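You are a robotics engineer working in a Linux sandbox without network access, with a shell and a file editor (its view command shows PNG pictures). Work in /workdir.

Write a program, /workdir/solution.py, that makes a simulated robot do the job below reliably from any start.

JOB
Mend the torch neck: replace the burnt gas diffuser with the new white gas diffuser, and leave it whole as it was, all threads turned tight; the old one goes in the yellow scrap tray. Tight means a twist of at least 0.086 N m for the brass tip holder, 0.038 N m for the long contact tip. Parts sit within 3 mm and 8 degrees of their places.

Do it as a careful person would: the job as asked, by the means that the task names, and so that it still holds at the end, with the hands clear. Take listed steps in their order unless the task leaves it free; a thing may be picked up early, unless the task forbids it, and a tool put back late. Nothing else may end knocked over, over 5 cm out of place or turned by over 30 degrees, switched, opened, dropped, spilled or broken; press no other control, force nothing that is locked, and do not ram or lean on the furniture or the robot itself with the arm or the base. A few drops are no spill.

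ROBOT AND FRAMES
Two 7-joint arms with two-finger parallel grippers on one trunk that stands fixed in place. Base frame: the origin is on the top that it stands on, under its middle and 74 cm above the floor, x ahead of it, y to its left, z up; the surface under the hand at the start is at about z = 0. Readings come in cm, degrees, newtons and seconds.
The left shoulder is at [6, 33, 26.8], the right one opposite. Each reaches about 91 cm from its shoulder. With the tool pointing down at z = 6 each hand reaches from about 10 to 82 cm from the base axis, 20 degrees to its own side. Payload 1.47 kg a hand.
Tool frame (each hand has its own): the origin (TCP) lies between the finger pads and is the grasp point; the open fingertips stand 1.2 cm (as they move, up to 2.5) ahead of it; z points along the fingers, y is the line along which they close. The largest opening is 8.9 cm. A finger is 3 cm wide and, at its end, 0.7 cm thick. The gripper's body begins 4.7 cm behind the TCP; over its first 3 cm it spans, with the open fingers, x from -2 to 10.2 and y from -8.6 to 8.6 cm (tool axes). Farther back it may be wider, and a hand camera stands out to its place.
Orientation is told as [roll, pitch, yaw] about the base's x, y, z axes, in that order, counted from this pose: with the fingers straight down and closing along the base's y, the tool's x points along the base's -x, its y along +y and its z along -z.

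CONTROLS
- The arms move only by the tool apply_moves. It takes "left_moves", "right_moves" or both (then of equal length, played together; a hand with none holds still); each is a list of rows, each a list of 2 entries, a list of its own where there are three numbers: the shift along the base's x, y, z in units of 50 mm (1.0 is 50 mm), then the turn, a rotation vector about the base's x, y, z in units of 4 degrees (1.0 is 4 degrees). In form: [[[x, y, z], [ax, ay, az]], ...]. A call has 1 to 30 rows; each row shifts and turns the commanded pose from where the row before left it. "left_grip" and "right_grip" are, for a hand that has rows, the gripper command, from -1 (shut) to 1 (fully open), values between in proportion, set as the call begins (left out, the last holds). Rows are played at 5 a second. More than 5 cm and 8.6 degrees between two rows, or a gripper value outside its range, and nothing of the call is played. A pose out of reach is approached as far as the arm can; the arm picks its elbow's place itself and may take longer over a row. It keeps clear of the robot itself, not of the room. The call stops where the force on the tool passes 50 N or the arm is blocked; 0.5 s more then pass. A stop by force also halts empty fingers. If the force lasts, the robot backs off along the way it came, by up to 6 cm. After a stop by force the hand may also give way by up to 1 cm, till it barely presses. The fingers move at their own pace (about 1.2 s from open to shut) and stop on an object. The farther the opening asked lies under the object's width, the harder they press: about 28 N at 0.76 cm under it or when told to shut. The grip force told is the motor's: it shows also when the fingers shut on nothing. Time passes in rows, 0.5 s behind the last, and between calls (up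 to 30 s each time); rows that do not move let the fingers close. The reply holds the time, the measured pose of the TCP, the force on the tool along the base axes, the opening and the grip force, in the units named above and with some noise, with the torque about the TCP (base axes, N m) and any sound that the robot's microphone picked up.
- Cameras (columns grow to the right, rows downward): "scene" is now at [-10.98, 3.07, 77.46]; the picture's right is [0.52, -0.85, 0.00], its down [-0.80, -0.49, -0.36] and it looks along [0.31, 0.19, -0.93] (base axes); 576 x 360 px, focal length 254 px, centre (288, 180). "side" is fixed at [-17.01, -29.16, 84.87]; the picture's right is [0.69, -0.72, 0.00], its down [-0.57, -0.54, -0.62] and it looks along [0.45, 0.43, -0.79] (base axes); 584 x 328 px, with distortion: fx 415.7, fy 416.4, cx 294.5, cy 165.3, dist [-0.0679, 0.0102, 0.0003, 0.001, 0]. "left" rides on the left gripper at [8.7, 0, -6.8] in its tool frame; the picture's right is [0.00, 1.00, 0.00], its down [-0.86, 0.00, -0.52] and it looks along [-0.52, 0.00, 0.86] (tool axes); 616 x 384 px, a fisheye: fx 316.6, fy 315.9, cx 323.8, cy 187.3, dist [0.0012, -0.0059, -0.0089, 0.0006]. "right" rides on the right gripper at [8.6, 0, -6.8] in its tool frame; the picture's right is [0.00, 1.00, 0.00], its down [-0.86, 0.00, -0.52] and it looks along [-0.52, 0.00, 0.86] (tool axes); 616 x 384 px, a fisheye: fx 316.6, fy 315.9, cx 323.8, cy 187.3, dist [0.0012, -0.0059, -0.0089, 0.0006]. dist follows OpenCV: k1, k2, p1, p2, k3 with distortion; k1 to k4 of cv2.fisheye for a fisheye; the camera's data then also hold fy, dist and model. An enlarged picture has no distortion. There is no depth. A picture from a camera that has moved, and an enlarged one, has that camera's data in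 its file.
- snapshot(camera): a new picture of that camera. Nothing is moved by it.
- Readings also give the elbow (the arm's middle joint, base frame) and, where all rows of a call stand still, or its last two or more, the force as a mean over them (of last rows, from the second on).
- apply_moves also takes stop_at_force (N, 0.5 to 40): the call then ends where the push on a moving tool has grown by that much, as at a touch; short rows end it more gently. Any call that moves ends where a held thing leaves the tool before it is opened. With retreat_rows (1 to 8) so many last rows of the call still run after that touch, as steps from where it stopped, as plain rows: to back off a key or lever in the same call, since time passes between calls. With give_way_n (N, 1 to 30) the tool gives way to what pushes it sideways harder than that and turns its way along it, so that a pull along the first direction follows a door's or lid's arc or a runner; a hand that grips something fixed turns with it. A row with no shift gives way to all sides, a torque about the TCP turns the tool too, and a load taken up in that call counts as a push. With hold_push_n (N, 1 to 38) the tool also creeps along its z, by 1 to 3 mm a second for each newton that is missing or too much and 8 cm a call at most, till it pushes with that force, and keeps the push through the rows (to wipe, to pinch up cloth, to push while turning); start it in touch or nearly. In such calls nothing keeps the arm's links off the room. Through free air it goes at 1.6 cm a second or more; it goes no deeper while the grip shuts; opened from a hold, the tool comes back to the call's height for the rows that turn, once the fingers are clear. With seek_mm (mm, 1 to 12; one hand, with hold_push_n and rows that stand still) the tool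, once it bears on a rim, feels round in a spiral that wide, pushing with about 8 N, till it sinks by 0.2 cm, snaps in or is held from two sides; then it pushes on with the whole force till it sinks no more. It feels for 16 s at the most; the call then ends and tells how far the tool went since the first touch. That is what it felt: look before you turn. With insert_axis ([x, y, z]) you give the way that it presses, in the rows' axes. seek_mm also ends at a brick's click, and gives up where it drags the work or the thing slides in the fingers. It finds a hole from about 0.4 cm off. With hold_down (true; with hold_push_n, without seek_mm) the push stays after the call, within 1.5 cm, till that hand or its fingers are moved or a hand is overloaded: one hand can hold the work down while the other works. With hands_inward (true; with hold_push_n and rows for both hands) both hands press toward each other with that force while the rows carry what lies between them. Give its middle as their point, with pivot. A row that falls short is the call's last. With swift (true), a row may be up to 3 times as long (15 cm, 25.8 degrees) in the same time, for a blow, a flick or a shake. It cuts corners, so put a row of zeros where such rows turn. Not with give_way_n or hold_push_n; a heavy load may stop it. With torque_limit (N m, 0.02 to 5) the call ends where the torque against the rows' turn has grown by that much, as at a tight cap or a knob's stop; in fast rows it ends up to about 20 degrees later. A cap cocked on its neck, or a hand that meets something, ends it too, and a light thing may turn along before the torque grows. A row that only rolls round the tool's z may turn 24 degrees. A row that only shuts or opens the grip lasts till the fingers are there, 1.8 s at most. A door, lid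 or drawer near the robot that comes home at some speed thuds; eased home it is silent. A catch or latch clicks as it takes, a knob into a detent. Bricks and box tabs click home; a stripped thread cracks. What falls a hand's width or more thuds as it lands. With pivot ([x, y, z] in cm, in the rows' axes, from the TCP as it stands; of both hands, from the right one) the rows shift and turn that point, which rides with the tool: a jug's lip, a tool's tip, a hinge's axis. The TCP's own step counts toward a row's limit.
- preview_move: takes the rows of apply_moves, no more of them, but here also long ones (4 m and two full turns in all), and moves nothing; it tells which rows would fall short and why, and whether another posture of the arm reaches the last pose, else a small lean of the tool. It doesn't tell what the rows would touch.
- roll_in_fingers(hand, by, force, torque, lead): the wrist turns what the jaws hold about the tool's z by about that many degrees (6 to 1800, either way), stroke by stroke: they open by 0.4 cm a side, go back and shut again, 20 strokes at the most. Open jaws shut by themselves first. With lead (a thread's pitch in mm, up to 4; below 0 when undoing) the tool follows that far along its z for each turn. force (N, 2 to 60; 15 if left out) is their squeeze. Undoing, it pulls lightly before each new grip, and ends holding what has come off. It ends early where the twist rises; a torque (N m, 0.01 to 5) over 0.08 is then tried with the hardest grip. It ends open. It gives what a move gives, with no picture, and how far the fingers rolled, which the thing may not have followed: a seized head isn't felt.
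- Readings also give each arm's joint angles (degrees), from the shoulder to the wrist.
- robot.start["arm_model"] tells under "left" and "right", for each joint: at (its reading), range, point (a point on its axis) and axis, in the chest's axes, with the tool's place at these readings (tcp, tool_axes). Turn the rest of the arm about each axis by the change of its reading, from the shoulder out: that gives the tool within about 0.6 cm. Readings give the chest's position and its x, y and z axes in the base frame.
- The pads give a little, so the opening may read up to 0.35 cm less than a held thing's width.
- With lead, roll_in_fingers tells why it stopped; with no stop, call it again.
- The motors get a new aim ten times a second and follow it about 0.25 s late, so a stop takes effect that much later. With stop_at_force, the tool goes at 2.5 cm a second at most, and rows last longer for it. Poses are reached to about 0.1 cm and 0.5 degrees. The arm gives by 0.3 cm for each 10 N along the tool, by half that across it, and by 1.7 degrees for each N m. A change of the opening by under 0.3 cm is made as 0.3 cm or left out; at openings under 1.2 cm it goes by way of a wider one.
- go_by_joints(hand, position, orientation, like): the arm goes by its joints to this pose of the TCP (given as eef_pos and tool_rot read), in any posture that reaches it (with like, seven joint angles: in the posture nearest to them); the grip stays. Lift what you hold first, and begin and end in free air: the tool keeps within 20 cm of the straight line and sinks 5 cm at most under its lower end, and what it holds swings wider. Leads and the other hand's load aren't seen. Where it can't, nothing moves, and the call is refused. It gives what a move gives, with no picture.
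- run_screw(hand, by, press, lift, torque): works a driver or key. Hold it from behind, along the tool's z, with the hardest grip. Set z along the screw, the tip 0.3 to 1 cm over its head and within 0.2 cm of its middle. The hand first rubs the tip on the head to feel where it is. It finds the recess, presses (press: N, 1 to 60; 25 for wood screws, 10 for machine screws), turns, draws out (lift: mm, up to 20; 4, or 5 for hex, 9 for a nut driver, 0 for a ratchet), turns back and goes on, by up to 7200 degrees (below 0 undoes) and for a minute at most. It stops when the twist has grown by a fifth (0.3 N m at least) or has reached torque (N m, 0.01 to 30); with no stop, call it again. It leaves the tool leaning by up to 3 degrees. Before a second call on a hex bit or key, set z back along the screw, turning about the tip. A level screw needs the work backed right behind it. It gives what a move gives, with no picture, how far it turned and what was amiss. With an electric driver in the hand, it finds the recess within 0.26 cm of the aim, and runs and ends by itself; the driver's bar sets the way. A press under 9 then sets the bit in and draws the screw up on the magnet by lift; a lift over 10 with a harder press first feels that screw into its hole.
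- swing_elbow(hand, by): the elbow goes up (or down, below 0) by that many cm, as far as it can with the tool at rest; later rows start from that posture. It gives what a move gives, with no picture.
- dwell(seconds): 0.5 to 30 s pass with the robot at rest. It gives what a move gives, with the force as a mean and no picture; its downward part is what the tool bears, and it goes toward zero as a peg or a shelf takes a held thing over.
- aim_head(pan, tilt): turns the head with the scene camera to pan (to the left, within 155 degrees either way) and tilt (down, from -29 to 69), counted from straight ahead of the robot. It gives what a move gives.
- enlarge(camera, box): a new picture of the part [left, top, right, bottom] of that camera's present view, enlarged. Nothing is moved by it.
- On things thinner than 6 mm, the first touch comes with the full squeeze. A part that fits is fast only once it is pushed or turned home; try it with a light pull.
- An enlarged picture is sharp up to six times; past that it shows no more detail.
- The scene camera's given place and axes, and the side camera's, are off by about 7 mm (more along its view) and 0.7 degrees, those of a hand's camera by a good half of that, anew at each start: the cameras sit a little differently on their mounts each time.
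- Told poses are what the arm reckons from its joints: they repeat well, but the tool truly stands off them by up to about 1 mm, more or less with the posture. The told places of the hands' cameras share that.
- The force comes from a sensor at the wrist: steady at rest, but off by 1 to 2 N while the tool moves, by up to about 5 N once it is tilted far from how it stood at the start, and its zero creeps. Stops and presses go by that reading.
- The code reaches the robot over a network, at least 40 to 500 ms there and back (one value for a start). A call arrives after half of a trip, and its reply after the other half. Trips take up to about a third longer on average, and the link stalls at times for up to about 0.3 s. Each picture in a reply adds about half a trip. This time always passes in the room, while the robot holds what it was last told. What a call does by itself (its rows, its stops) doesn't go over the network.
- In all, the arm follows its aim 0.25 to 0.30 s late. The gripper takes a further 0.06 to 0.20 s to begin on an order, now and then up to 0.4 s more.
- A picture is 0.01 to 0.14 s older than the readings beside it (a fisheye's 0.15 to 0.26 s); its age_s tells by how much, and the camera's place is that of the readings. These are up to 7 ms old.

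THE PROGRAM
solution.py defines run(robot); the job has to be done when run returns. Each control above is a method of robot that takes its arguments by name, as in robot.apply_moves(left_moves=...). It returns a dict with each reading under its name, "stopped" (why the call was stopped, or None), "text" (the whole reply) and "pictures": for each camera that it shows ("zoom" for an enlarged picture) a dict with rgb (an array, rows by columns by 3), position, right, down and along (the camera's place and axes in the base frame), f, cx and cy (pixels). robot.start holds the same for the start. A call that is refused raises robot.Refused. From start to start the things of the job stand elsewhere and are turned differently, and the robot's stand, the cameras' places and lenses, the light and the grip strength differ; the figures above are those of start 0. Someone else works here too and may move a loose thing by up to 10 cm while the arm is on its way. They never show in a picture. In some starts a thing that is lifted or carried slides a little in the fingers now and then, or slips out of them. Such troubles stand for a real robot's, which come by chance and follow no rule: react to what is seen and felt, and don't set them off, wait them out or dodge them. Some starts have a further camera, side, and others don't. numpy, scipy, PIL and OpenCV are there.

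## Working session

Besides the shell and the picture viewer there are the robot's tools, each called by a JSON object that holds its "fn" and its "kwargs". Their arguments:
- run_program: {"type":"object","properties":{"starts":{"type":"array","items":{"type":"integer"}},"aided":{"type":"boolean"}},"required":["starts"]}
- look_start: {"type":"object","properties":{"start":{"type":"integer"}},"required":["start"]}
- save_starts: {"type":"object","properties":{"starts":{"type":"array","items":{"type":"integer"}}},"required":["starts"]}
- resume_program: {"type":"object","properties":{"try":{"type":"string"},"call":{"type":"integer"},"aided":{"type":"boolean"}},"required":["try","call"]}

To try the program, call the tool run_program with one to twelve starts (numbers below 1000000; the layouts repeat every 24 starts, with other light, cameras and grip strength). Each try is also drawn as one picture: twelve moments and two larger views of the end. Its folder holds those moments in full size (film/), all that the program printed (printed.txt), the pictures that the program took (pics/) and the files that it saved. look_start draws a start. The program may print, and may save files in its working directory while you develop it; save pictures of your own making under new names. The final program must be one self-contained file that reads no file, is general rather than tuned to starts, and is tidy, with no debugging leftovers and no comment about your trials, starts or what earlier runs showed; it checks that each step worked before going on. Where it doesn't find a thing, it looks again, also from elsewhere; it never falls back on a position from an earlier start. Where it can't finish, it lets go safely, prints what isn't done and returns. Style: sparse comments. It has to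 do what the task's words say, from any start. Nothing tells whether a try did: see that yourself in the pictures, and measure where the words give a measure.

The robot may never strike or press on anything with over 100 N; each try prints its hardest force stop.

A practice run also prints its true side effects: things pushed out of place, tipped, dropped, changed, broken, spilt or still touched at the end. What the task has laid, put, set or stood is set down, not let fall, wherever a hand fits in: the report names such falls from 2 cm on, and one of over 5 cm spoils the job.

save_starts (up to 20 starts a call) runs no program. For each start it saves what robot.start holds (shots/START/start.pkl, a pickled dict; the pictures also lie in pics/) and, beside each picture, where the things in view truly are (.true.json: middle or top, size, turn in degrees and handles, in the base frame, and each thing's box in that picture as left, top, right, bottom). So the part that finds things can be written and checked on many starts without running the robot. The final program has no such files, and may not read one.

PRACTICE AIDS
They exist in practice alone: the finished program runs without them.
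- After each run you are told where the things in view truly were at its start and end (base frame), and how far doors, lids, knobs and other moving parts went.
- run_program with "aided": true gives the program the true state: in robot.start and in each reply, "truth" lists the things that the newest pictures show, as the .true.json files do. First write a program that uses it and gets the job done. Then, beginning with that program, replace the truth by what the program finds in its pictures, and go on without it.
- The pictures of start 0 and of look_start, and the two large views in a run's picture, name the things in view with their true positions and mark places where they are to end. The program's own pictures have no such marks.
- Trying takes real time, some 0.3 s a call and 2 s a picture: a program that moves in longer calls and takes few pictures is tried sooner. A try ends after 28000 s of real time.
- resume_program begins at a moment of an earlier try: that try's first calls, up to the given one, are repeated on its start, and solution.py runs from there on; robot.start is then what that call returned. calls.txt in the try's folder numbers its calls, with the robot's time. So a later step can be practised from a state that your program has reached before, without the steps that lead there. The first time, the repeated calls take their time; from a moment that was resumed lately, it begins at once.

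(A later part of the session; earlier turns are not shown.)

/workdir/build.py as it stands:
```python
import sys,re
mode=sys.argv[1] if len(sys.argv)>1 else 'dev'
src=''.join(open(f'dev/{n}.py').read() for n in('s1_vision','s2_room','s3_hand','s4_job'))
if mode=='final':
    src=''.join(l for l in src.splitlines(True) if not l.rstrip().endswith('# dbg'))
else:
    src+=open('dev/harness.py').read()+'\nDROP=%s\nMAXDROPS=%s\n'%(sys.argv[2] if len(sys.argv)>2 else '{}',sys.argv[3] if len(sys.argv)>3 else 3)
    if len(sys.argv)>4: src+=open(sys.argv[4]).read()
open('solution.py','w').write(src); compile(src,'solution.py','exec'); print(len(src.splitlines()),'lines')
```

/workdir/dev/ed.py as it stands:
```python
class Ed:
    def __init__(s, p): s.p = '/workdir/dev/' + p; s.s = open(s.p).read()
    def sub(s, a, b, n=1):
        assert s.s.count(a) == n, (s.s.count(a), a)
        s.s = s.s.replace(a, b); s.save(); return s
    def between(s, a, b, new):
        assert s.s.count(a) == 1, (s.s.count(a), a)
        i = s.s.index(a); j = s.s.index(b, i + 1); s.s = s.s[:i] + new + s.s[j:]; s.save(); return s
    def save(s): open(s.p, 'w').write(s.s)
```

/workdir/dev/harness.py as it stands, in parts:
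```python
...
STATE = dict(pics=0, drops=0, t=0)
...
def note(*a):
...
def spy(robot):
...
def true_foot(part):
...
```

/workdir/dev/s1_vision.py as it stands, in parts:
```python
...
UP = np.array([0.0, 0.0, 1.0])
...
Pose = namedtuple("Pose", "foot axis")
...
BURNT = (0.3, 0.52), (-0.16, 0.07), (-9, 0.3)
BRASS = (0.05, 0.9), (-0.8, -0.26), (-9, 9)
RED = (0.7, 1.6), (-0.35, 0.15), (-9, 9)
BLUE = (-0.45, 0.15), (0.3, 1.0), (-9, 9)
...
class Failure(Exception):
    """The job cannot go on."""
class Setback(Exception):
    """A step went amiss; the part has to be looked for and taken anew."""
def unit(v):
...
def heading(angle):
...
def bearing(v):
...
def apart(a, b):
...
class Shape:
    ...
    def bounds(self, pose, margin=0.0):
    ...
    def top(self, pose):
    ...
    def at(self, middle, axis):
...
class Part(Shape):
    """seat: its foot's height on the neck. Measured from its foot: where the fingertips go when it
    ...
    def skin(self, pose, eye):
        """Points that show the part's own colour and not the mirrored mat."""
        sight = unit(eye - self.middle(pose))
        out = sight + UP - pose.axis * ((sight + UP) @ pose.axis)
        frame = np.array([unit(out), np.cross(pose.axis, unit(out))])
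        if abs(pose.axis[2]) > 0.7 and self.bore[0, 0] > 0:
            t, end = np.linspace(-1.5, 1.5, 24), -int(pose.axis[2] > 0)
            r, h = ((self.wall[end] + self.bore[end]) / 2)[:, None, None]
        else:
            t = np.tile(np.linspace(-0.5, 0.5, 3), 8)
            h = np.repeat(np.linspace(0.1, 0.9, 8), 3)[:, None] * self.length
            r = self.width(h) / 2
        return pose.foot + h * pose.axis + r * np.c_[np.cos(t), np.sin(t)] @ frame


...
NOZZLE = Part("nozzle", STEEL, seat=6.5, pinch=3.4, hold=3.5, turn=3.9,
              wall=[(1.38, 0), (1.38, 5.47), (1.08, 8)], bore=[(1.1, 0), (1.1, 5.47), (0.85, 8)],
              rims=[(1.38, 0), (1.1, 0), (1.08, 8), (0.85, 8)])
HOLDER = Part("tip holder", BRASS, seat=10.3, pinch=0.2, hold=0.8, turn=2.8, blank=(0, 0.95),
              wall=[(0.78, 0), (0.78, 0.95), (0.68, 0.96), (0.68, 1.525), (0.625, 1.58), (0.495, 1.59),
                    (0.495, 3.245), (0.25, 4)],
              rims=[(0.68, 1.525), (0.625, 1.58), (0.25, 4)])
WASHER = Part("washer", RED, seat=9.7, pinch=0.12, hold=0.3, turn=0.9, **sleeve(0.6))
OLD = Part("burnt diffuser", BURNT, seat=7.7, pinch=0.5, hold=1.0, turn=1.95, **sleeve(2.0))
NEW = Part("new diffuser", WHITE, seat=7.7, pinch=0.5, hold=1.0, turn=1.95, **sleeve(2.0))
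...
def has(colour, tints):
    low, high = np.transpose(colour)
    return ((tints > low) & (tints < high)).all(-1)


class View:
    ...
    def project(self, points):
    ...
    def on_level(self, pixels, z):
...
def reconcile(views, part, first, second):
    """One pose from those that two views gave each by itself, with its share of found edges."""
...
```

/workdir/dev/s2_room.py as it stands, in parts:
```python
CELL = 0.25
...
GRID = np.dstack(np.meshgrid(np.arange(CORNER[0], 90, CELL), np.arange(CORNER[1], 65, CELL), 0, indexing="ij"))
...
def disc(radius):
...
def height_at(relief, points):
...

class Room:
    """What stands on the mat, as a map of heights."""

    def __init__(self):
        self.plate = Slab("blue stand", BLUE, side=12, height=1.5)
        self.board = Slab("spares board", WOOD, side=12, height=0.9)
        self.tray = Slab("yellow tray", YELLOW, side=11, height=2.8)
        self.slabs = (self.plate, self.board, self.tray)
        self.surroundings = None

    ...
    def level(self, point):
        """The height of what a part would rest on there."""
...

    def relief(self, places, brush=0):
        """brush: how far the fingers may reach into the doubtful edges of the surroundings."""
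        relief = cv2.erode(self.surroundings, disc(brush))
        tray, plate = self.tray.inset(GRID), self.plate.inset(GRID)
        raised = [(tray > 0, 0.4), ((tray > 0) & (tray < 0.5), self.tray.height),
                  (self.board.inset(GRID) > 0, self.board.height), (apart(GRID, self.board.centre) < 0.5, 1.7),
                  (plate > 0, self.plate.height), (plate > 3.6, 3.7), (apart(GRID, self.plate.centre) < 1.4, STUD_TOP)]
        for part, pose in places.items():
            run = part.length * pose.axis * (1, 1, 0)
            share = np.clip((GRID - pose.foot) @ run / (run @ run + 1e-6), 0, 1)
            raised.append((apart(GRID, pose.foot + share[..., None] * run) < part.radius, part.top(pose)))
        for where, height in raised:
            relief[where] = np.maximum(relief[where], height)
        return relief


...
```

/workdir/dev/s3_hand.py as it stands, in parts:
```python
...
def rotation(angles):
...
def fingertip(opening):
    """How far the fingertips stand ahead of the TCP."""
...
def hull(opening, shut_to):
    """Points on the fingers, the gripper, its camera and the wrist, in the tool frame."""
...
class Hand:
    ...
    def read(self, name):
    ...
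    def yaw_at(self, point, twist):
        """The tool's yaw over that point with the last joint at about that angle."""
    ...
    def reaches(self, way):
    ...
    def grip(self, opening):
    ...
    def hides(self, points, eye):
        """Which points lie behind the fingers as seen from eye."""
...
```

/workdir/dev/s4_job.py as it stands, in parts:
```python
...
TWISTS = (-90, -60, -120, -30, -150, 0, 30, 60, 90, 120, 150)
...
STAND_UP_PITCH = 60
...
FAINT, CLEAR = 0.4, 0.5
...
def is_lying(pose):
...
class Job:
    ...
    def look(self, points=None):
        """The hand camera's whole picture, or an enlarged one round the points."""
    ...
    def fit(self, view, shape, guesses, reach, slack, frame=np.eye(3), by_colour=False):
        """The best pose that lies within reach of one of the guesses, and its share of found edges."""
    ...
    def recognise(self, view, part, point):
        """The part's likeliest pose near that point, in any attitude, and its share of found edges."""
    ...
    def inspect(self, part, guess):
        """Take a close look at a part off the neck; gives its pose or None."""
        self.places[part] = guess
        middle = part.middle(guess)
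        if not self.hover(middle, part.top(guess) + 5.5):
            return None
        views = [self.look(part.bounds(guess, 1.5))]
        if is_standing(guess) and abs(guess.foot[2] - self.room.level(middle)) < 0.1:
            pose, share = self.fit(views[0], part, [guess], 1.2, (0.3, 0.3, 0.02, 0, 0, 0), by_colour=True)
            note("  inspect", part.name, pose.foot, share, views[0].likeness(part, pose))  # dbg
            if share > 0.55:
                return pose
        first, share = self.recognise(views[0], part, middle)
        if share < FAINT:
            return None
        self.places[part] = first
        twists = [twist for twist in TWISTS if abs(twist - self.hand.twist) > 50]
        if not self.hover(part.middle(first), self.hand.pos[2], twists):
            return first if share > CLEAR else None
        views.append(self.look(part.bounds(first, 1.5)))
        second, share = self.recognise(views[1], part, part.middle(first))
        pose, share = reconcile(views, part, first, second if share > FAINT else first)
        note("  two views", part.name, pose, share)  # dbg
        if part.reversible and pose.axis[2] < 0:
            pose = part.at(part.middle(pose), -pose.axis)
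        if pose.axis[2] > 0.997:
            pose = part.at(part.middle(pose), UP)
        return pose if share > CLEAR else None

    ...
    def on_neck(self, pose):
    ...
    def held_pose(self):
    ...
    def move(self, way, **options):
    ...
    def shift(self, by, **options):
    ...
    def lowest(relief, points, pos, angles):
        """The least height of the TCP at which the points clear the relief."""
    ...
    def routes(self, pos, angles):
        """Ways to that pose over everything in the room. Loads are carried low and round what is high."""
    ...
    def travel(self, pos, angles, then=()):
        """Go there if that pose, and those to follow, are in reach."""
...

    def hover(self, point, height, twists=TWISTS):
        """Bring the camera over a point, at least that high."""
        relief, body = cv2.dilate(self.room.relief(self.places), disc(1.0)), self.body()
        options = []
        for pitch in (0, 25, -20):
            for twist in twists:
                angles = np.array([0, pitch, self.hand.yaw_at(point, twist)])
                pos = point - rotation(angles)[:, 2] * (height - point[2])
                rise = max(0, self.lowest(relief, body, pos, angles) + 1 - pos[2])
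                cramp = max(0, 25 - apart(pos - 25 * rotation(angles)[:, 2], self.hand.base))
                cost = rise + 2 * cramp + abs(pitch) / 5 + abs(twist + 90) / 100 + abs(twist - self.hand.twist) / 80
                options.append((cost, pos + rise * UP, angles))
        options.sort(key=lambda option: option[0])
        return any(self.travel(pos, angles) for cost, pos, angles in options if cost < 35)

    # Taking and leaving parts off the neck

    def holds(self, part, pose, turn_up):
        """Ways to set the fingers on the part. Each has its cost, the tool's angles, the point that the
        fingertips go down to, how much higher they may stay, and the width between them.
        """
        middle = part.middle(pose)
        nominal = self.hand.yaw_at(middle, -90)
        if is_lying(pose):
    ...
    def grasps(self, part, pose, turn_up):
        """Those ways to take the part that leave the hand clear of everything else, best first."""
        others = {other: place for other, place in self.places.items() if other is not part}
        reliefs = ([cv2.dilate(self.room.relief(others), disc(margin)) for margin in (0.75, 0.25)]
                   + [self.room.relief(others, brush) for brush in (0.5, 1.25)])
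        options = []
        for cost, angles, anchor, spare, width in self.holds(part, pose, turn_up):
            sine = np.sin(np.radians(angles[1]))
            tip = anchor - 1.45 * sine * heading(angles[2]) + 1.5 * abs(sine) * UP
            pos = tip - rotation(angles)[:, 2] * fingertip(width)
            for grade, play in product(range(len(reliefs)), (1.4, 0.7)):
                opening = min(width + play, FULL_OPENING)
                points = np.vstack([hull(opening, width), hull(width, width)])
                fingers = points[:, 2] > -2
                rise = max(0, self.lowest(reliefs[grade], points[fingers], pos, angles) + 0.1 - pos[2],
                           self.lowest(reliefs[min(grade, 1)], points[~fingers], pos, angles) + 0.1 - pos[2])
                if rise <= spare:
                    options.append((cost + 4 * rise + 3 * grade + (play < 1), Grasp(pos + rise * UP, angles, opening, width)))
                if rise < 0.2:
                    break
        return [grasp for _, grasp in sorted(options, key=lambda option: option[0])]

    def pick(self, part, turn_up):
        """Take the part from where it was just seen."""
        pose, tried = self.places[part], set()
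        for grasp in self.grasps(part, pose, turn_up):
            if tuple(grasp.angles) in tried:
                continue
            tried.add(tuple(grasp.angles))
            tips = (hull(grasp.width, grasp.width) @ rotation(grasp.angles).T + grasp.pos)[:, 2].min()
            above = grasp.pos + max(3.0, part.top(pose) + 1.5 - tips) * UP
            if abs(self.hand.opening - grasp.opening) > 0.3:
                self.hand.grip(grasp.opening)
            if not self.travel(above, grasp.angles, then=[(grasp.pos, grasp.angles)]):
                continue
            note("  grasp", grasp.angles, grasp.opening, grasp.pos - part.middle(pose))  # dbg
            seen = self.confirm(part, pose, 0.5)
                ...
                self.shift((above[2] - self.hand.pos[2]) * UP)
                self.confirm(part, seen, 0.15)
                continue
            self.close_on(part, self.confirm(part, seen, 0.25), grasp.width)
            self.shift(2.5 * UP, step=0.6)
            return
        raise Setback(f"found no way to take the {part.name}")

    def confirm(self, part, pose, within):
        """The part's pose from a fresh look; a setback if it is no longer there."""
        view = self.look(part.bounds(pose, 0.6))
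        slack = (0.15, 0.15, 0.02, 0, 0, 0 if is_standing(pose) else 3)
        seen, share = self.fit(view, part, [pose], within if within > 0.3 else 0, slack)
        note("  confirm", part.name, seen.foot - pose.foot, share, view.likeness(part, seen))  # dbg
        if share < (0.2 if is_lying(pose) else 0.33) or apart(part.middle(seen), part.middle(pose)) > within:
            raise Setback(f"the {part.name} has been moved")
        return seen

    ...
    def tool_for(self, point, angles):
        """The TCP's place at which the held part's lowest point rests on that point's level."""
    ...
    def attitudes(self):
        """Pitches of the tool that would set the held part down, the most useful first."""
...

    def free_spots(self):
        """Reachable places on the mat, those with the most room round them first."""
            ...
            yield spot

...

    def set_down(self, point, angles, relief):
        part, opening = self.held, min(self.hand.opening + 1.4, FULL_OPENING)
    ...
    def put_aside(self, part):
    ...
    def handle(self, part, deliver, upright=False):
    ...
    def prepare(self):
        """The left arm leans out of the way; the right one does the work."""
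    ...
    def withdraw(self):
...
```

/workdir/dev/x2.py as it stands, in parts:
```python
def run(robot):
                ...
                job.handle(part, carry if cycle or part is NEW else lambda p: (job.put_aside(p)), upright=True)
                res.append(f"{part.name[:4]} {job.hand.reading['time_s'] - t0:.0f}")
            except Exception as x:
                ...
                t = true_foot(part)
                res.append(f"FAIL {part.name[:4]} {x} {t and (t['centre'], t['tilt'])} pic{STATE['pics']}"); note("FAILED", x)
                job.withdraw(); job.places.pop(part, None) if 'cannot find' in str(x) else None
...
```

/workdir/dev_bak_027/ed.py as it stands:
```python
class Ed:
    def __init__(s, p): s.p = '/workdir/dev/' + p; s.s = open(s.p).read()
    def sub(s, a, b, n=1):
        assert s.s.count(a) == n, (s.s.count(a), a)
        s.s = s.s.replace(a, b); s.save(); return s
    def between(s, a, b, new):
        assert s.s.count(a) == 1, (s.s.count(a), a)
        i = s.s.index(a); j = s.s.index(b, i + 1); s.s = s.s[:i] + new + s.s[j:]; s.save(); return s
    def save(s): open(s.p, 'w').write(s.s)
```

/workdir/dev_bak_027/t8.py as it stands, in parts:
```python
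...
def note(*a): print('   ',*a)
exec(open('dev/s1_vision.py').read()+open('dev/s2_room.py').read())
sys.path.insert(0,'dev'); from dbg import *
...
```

```bash
cd /workdir && python3 - <<'E'
import sys; sys.path.insert(0,'dev')
from ed import Ed
e=Ed('s1_vision.py')
e.sub("BRASS = (0.05, 0.9), (-0.8, -0.26), (-9, 9)\n","COPPER = ((0.3, 0.9), (-0.6, -0.12), (-9, 9)), ((0.58, 1.5), (-3, -0.4), (-9, 9))\n")
e.sub('''    low, high = np.transpose(colour)
    return ((tints > low) & (tints < high)).all(-1)''','''    return np.any([((tints > box[:, 0]) & (tints < box[:, 1])).all(-1) for box in np.reshape(colour, (-1, 3, 2))], 0)''')
e.sub('Part("tip holder", BRASS,','Part("tip holder", COPPER,')
e.sub('''        if abs(pose.axis[2]) > 0.7 and self.bore[0, 0] > 0:
''','''        hollow = self.bore[0, 0] > 0
        if hollow and abs(pose.axis[2]) > 0.7:
''')
e.sub("np.repeat(np.linspace(0.1, 0.9, 8), 3)","np.repeat(np.linspace(0.1 if hollow else 0.45, 0.9, 8), 3)")
e=Ed('s2_room.py')
e.sub('''class Room:
''','''def hidden_share(relief, points, eye):
    """The share of the points that the relief hides from eye."""
    lines = points[:, None] + np.arange(0.6, 14, 0.25)[:, None] * unit(eye - points)[:, None]
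    return (height_at(relief, lines) > lines[..., 2]).any(1).mean()


def elbow_room(relief, level):
    """Everywhere the distance to the nearest thing that stands higher than that level."""
    return cv2.distanceTransform(np.uint8(relief < level + 0.1), cv2.DIST_L2, 5) * CELL


class Room:
''')
e.sub('''    def relief(self, places, brush=0):
''','''    def relief(self, places, without=None, brush=0):
''')
e.sub('''        for part, pose in places.items():
            run =''','''        for part, pose in places.items():
            if part is without:
                continue
            run =''')
e=Ed('s4_job.py')
e.sub("if not self.hover(middle, part.top(guess) + 5.5):","if not self.hover(part, part.top(guess) + 5.5):")
e.sub("if not self.hover(part.middle(first), self.hand.pos[2], twists):\n            return first if share > CLEAR else None","""if not self.hover(part, part.top(first) + 5.5, twists):
            return first if share > CLEAR else None""")
e.sub('''        second, share = self.recognise(views[1], part, part.middle(first))
        pose, share = reconcile(views, part, first, second if share > FAINT else first)
''','''        second, second_share = self.recognise(views[1], part, part.middle(first))
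        if second_share < FAINT and share > 0.7:
            return first
        pose, share = reconcile(views, part, first, second if second_share > FAINT else first)
''')
e.between("    def hover(self","    # Taking and leaving",'''    def hover(self, part, height, twists=TWISTS):
        """Bring the camera over a part, at least that high and with nothing in between."""
        point, (picture, at, rot) = part.middle(self.places[part]), self.lens
        relief, body = cv2.dilate(self.room.relief(self.places), disc(1.0)), self.body()
        screens, options = self.room.relief(self.places, without=part), []
        for pitch, twist in product((0, 25, -20), twists):
            angles = np.array([0, pitch, self.hand.yaw_at(point, twist)])
            pos = point - rotation(angles)[:, 2] * (height - point[2])
            rise = max(0, self.lowest(relief, body, pos, angles) + 1 - pos[2])
            eye = pos + rise * UP + rotation(angles) @ ((picture["position"] - at) @ rot)
            hidden = hidden_share(screens, part.outline(self.places[part], eye, 0.4)[0], eye)
            cramp = max(0, 25 - apart(pos - 25 * rotation(angles)[:, 2], self.hand.base))
            cost = rise + 20 * hidden + 2 * cramp + abs(pitch) / 5 + abs(twist + 90) / 100 + abs(twist - self.hand.twist) / 80
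            options.append((cost, pos + rise * UP, angles))
        options.sort(key=lambda option: option[0])
        return any(self.travel(pos, angles) for cost, pos, angles in options if cost < 40)

''')
e.between("        others = {other: place","        options = []\n        for cost, angles, anchor",'''        reliefs = ([cv2.dilate(self.room.relief(self.places, part), disc(margin)) for margin in (0.75, 0.25)]
                   + [self.room.relief(self.places, part, brush) for brush in (0.5, 1.25)])
''')
e.sub('''        pose, tried = self.places[part], set()
        for grasp in self.grasps(part, pose, turn_up):
            if tuple(grasp.angles) in tried:
                continue
''','''        pose, tried, blocked = self.places[part], set(), 0
        for grasp in self.grasps(part, pose, turn_up):
            if tuple(grasp.angles) in tried or blocked > 2:
                continue
''')
e.sub('''                self.confirm(part, seen, 0.15)
                continue
''','''                self.confirm(part, seen, 0.15)
                blocked += 1
                continue
''')
e.sub('''        raise Setback(f"found no way to take the {part.name}")

''','''        self.drag_clear(part)
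        raise Setback(f"the fingers found no room round the {part.name}")

    def drag_clear(self, part):
        """Press the shut fingers on the part and draw it into the open."""
        pose, relief = self.places[part], self.room.relief(self.places, without=part)
        middle, options = part.middle(pose), []
        room, ends = elbow_room(relief, self.room.level(middle)), np.outer((-0.35, 0, 0.35), part.length * pose.axis)
        nominal = self.hand.yaw_at(middle, -90)
        for turn in range(0, 360, 20):
            pull = np.outer(np.linspace(0, 3.5, 6), heading(turn))
            free = height_at(room, middle + pull[:, None] + ends).min(1)
            if free.min() < min(free[0], part.radius) - 0.3 or free[-1] < free[0] + 0.4:
                continue
            for yaw, x, y in product(nominal + np.arange(60, -240, -20), (0, 1, -1), (0, 0.5, -0.5)):
                angles = np.array([0, 0, yaw])
                pos = middle * (1, 1, 0) + rotation(angles) @ (x, y, -fingertip(0)) + part.top(pose) * UP
                if all(self.lowest(relief, hull(0.3, 0), pos + step, angles) < pos[2] - 0.1 for step in pull[::2]):
                    rolls_off = is_lying(pose) * abs(heading(yaw + 90) @ heading(turn))
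                    cost = -min(free[-1], 4) + 0.5 * abs(x) + abs(y) + rolls_off + abs(yaw - nominal) / 200
                    options.append((cost, pos, angles, pull[-1]))
        self.hand.grip(0)
        for _, pos, angles, pull in sorted(options, key=lambda option: option[0])[:40]:
            if self.travel(pos + 3 * UP, angles, then=[(pos, angles), (pos + pull, angles)]):
                note("  drag", part.name, pos - middle, angles, pull)  # dbg
                self.move([(pos - 0.4 * UP, angles)], step=0.25, stop_at_force=3)
                note("  drag", self.hand.pos - pos, self.hand.read("contact_force"))  # dbg
                self.shift(pull, step=0.25, stop_at_force=10)
                note("  drag", self.hand.pos - pos, self.hand.read("contact_force"))  # dbg
                self.places[part] = Pose(pose.foot + (self.hand.pos - pos) * (1, 1, 0) / (1 + is_lying(pose)), pose.axis)
                self.shift(3 * UP, step=0.6)
                return

''')
e.sub('''        view = self.look(part.bounds(pose, 0.6))
''','''        view = self.look(part.bounds(pose, 0.6))
        outline = part.outline(pose, view.origin)[0]
        screens = cv2.dilate(self.room.relief(self.places, without=part), disc(0.25))
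        if hidden_share(screens, outline, view.origin) + self.hand.hides(outline, view.origin).mean() > 0.6:
            note("  confirm hidden")  # dbg
            return pose
''')
e.between("    def free_spots(self","    def set_down(",'''    def free_spots(self, nearest):
        """Places on the mat from that far off the arm's base, those with the most room round them first."""
        out = apart(GRID, self.hand.base)
        merit = np.minimum(elbow_room(self.room.relief(self.places), 0), 12) - 0.04 * apart(GRID, self.neck)
        merit[(out < nearest) | (out > 52) | (GRID[..., 0] < 20)] = -99
        for _ in range(6):
            spot = GRID[np.unravel_index(merit.argmax(), merit.shape)]
            merit[apart(GRID, spot) < 6] = -99
            yield spot

    def park(self):
        """Set the held part down on the free mat: upright if it can be, else ready to be stood up."""
        relief = cv2.dilate(self.room.relief(self.places), disc(1.5))
        for pitch in self.attitudes():
            axis = rotation([0, pitch, 0]) @ self.in_hand.axis
            lying = abs(axis[2]) < 0.6 and pitch < 40
            twists = sorted(TWISTS, key=lambda twist: abs(twist + (60 if lying or pitch > 40 else 90)))[:7]
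            for spot, twist in product(self.free_spots(38 if lying else 32), twists):
                yaw = self.hand.yaw_at(spot, twist)
                if lying:
                    if not self.can_stand_up(spot, yaw, relief):
                        continue
                    yaw = self.hand.yaw_at(spot, -180) - (self.hand.yaw_at(spot, -180) - yaw + bearing(axis)) % 360
                if self.set_down(spot, np.array([0, pitch, yaw]), relief):
                    return
        raise Failure(f"no room to set the {self.held.name} down")

    def can_stand_up(self, spot, yaw, relief):
        """Whether the hand could come in low at a part that lies there and points that way."""
        angles, pos = np.array([0, STAND_UP_PITCH, yaw]), spot + 1.2 * heading(yaw) + 2.6 * UP
        return (self.lowest(relief, hull(3, 3), pos, angles) < pos[2] + 0.6
                and any(self.hand.reaches(way + [(pos, angles)]) for way in self.routes(pos + 3 * UP, angles)[:1]))

''')
E
cat > dev/x3.py <<'E'

def run(robot):
    robot = spy(robot); job = Job(robot); job.prepare(); res = []; rng = random.Random()
    def toss(part):
        "let go at an awkward place"
        for _ in range(30):
            slab = rng.choice([job.room.tray] * 3 + [job.room.plate, job.room.board])
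            a = slab.turn + 90 * rng.randrange(4); inside = slab is job.room.tray and rng.random() < .6
            r = slab.side / 2 + (-0.6 - part.radius if inside else part.radius + .3)
            p = slab.centre + r * heading(a) + rng.choice([rng.uniform(-1, 1), 1, -1]) * (slab.side / 2 - .6 - part.radius) * heading(a + 90)
            if apart(p, job.hand.base) < 21: continue
            ang = np.array([0, rng.choice([0, 0, 25, 45]), job.hand.yaw_at(p, rng.uniform(-150, -30))])
            pos = job.tool_for(p + 3.2 * UP, ang)
            if job.lowest(cv2.dilate(job.room.relief(job.places), disc(1)), job.body(), pos, ang) > pos[2]: continue
            if job.travel(pos, ang):
                job.lost_at = job.held_pose().foot; job.held = None; job.hand.grip(job.hand.opening + 1.0); job.shift(6 * UP); note("TOSSED", part.name, p); return
        job.put_aside(part)
    for part in (NOZZLE, HOLDER, WASHER, OLD, NEW):
        for cycle in range(2):
            note("==", part.name, cycle)
            try:
                job.handle(part, toss); t0 = job.hand.reading["time_s"]
                job.handle(part, job.put_aside, upright=part is not OLD)
                res.append(f"{part.name[:4]} {job.hand.reading['time_s'] - t0:.0f}")
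            except Exception as x:
                if not isinstance(x, (Failure, Setback)): note(traceback.format_exc())
                t = true_foot(part)
                res.append(f"FAIL {part.name[:4]} {x} {t and (t['centre'], t['tilt'])} pic{STATE['pics']}"); note("FAILED", x)
                job.withdraw()
                if part in job.places and job.on_neck(job.places[part]): return builtins.print('; '.join(res))
                break
    builtins.print("; ".join(res))
def print(*a): note("PRINT", *a)
E
python3 build.py dev "{}" 3 dev/x3.py; SC=0.42 python3 dev/t6.py 6 031_start36:72 36:76 36:79 72:41 72:45 72:50 72:51 72:46 030_start25:53 25:55 25:73 25:72 30:57 25:236 25:238
```

```text
1598 lines
start36 72 tip holder 0.59 1.00 0.3s [ 0.  -0.1  0. ] 0 0
start36 76 tip holder 0.62 0.71 0.3s [ 0.1 -0.1  0. ] 0 0
start36 79 tip holder 0.91 0.83 0.2s [ 0.1 -0.1  0.1] 0 0
start72 41 tip holder 0.51 1.00 0.3s [-1.4 -1.1 -0.2] 96 1
start72 45 tip holder 0.90 0.83 0.6s [ 0.1 -0.2 -0.5] 96 96
start72 50 tip holder 0.96 1.00 0.5s [-0.1  0.1 -0. ] 96 96
start72 51 tip holder 0.97 1.00 0.5s [-0.   0.2  0.2] 96 97
start72 46 tip holder 0.32 0.67 0.6s [1.3 5.5 2.4] 96 65
start25 53 tip holder 0.95 1.00 0.6s [ 0.5  0.  -1.7] 107 105
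start25 55 tip holder 0.55 1.00 0.5s [ 0.8 -1.3 -2.2] 107 83
start25 73 tip holder 0.46 0.92 0.7s [ 1.3  0.8 -0.5] 96 64
start25 72 tip holder 0.41 0.62 0.3s [-14.6  10.3   0.1] 96 2
start30 57 tip holder 0.89 1.00 0.5s [ 0.2  0.  -0.1] 96 96
start25 236 new diffuser 0.84 1.00 0.2s [-0.1 -0.   0. ] 0 0
start25 238 new diffuser 0.73 1.00 0.2s [-0.1  0.   0.1] 0 0
```

```bash
cd /workdir && python3 - <<'E'
import sys; sys.path.insert(0,'dev')
from ed import Ed
e=Ed('s4_job.py')
e.between("        pixel, level = view.project(point), self.room.level(point)",'        note("  recognise"','''        pixel, level = view.project(point), self.room.level(point)
        reach, step, ways = 1.5 + part.length / 3, min(12, 48 / part.length), (1,) if part.reversible else (1, -1)

        def best(guesses, reach):
            return self.fit(view, part, guesses, reach, (0.4, 0.4, 0.7, 8, 8, 8), by_colour=True)

        def lying(turn, slope):
            return unit(heading(turn) + slope * UP)

        standing = best([part.at(view.on_level(pixel, level + part.length / 2), way * UP) for way in ways], reach)
        rough, _ = best([part.at(view.on_level(pixel, level + part.radius + abs(slope) * part.length / 2), way * lying(turn, slope))
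                         for turn, slope, way in product(np.arange(0, 180, step), (0, 0.3, -0.3), ways)], reach)
        middle, turn = part.middle(rough), bearing(rough.axis)
        fine = best([rough] + [part.at(middle + nearer * unit(view.origin - middle), way * lying(turn + swing, slope))
                               for nearer, swing, slope, way in product((-1, 0, 1, 2), np.linspace(-0.7, 0.7, 4) * step,
                                                                        np.linspace(-0.5, 0.5, 9), ways)], 1.0)
        pose, share = max(standing, fine, key=lambda fit: fit[1])
''')
E
python3 build.py dev "{}" 3 dev/x3.py; SC=0.42 python3 dev/t6.py 6 031_start36:72 36:76 72:41 72:45 72:46 030_start25:53 25:55 25:73 25:72 30:57 25:236 026_start27:26 27:28 36:25 46:15 46:19 46:21 031_start30:102 47:62 41:85
```

```text
1599 lines
start36 72 tip holder 0.59 1.00 0.7s [ 0.  -0.1  0. ] 0 0
start36 76 tip holder 0.62 0.71 0.7s [ 0.1 -0.1  0. ] 0 0
start72 41 tip holder 0.53 1.00 0.7s [ 0.1 -0.4  1. ] 96 109
start72 45 tip holder 0.91 0.92 0.8s [-0.   0.   0.1] 96 97
start72 46 tip holder 0.00 0.67 0.7s [-1.7  7.6  4.6] 96 117
start25 53 tip holder 0.95 1.00 0.7s [ 0.6  0.  -2.1] 107 104
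start25 55 tip holder 0.85 1.00 0.6s [ 0.  -0.1 -0.1] 107 107
start25 73 tip holder 0.50 0.92 0.9s [ 0.7  0.4 -0.1] 96 104
start25 72 tip holder 0.43 0.79 0.9s [-14.5  10.9   2.4] 96 180
start30 57 tip holder 0.88 1.00 0.6s [ 0.2  0.  -0.1] 96 96
start25 236 new diffuser 0.84 1.00 0.5s [-0.1 -0.   0. ] 0 0
start27 26 nozzle 0.86 1.00 1.1s [ 0.   0.1 -0.1] 90 90
start27 28 nozzle 0.72 1.00 1.2s [ 0.3 -0.2 -1.2] 90 85
start36 25 nozzle 0.88 0.96 1.3s [ 0.2 -0.3 -0.4] 69 64
start46 15 nozzle 0.64 0.88 1.2s [-0.   0.  -0.7] 71 71
start46 19 nozzle 0.94 1.00 1.1s [-0.   0.1 -0.1] 71 71
start46 21 nozzle 0.83 0.92 1.2s [ 0.2 -0.2 -1.5] 71 75
start30 102 washer 0.57 1.00 0.6s [ 0.2  0.  -0. ] 90 91
start47 62 washer 0.75 1.00 0.6s [-0. -0.  0.] 0 7
start41 85 washer 0.74 1.00 0.6s [ 0.  -0.2  0.1] 0 2
```

```bash
cd /workdir && ls && wc -l dev/s*.py dev/harness.py dev/x*.py && cat build.py && cat dev/x3.py && cat lg.sh
```

```text
__pycache__
build.py
dev
dev_bak_027
lg.sh
mont.py
pics
runs
shots
solution.py
st.py
start0
summ.py
v
  351 dev/s1_vision.py
  160 dev/s2_room.py
  127 dev/s3_hand.py
  841 dev/s4_job.py
   84 dev/harness.py
   40 dev/x1.py
   25 dev/x2.py
   33 dev/x3.py
 1661 total
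import sys,re
mode=sys.argv[1] if len(sys.argv)>1 else 'dev'
src=''.join(open(f'dev/{n}.py').read() for n in('s1_vision','s2_room','s3_hand','s4_job'))
if mode=='final':
    src=''.join(l for l in src.splitlines(True) if not l.rstrip().endswith('# dbg'))
else:
    src+=open('dev/harness.py').read()+'\nDROP=%s\nMAXDROPS=%s\n'%(sys.argv[2] if len(sys.argv)>2 else '{}',sys.argv[3] if len(sys.argv)>3 else 3)
    if len(sys.argv)>4: src+=open(sys.argv[4]).read()
open('solution.py','w').write(src); compile(src,'solution.py','exec'); print(len(src.splitlines()),'lines')

def run(robot):
    robot = spy(robot); job = Job(robot); job.prepare(); res = []; rng = random.Random()
    def toss(part):
        "let go at an awkward place"
        for _ in range(30):
            slab = rng.choice([job.room.tray] * 3 + [job.room.plate, job.room.board])
            a = slab.turn + 90 * rng.randrange(4); inside = slab is job.room.tray and rng.random() < .6
            r = slab.side / 2 + (-0.6 - part.radius if inside else part.radius + .3)
            p = slab.centre + r * heading(a) + rng.choice([rng.uniform(-1, 1), 1, -1]) * (slab.side / 2 - .6 - part.radius) * heading(a + 90)
            if apart(p, job.hand.base) < 21: continue
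            ang = np.array([0, rng.choice([0, 0, 25, 45]), job.hand.yaw_at(p, rng.uniform(-150, -30))])
            pos = job.tool_for(p + 3.2 * UP, ang)
            if job.lowest(cv2.dilate(job.room.relief(job.places), disc(1)), job.body(), pos, ang) > pos[2]: continue
            if job.travel(pos, ang):
                job.lost_at = job.held_pose().foot; job.held = None; job.hand.grip(job.hand.opening + 1.0); job.shift(6 * UP); note("TOSSED", part.name, p); return
        job.put_aside(part)
    for part in (NOZZLE, HOLDER, WASHER, OLD, NEW):
        for cycle in range(2):
            note("==", part.name, cycle)
            try:
                job.handle(part, toss); t0 = job.hand.reading["time_s"]
                job.handle(part, job.put_aside, upright=part is not OLD)
                res.append(f"{part.name[:4]} {job.hand.reading['time_s'] - t0:.0f}")
            except Exception as x:
                if not isinstance(x, (Failure, Setback)): note(traceback.format_exc())
                t = true_foot(part)
                res.append(f"FAIL {part.name[:4]} {x} {t and (t['centre'], t['tilt'])} pic{STATE['pics']}"); note("FAILED", x)
                job.withdraw()
                if part in job.places and job.on_neck(job.places[part]): return builtins.print('; '.join(res))
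                break
    builtins.print("; ".join(res))
def print(*a): note("PRINT", *a)
#!/bin/bash
f=runs/$1/log.txt
sed -n "/${2:-==}/,/${3:-CHECK}/p" $f | grep -v "colour\|held-vs\|^\[ *[0-9]*\] slab\|^\[ *[0-9]*\] cal \|candidates\|recognise.* 0.00 [01]\...$\|elbow${X:+\\|$X}" | sed 's/stopped in row.*force on the tool changed.*/touch/; s/  */ /g; s/\[ /[/g; s/ \]/]/g; s/Grasp(pos=array(\[[^]]*\]), angles=array//; s/opening=np.float64//; s/, width.*//' | cut -c1-${W:-130}
```

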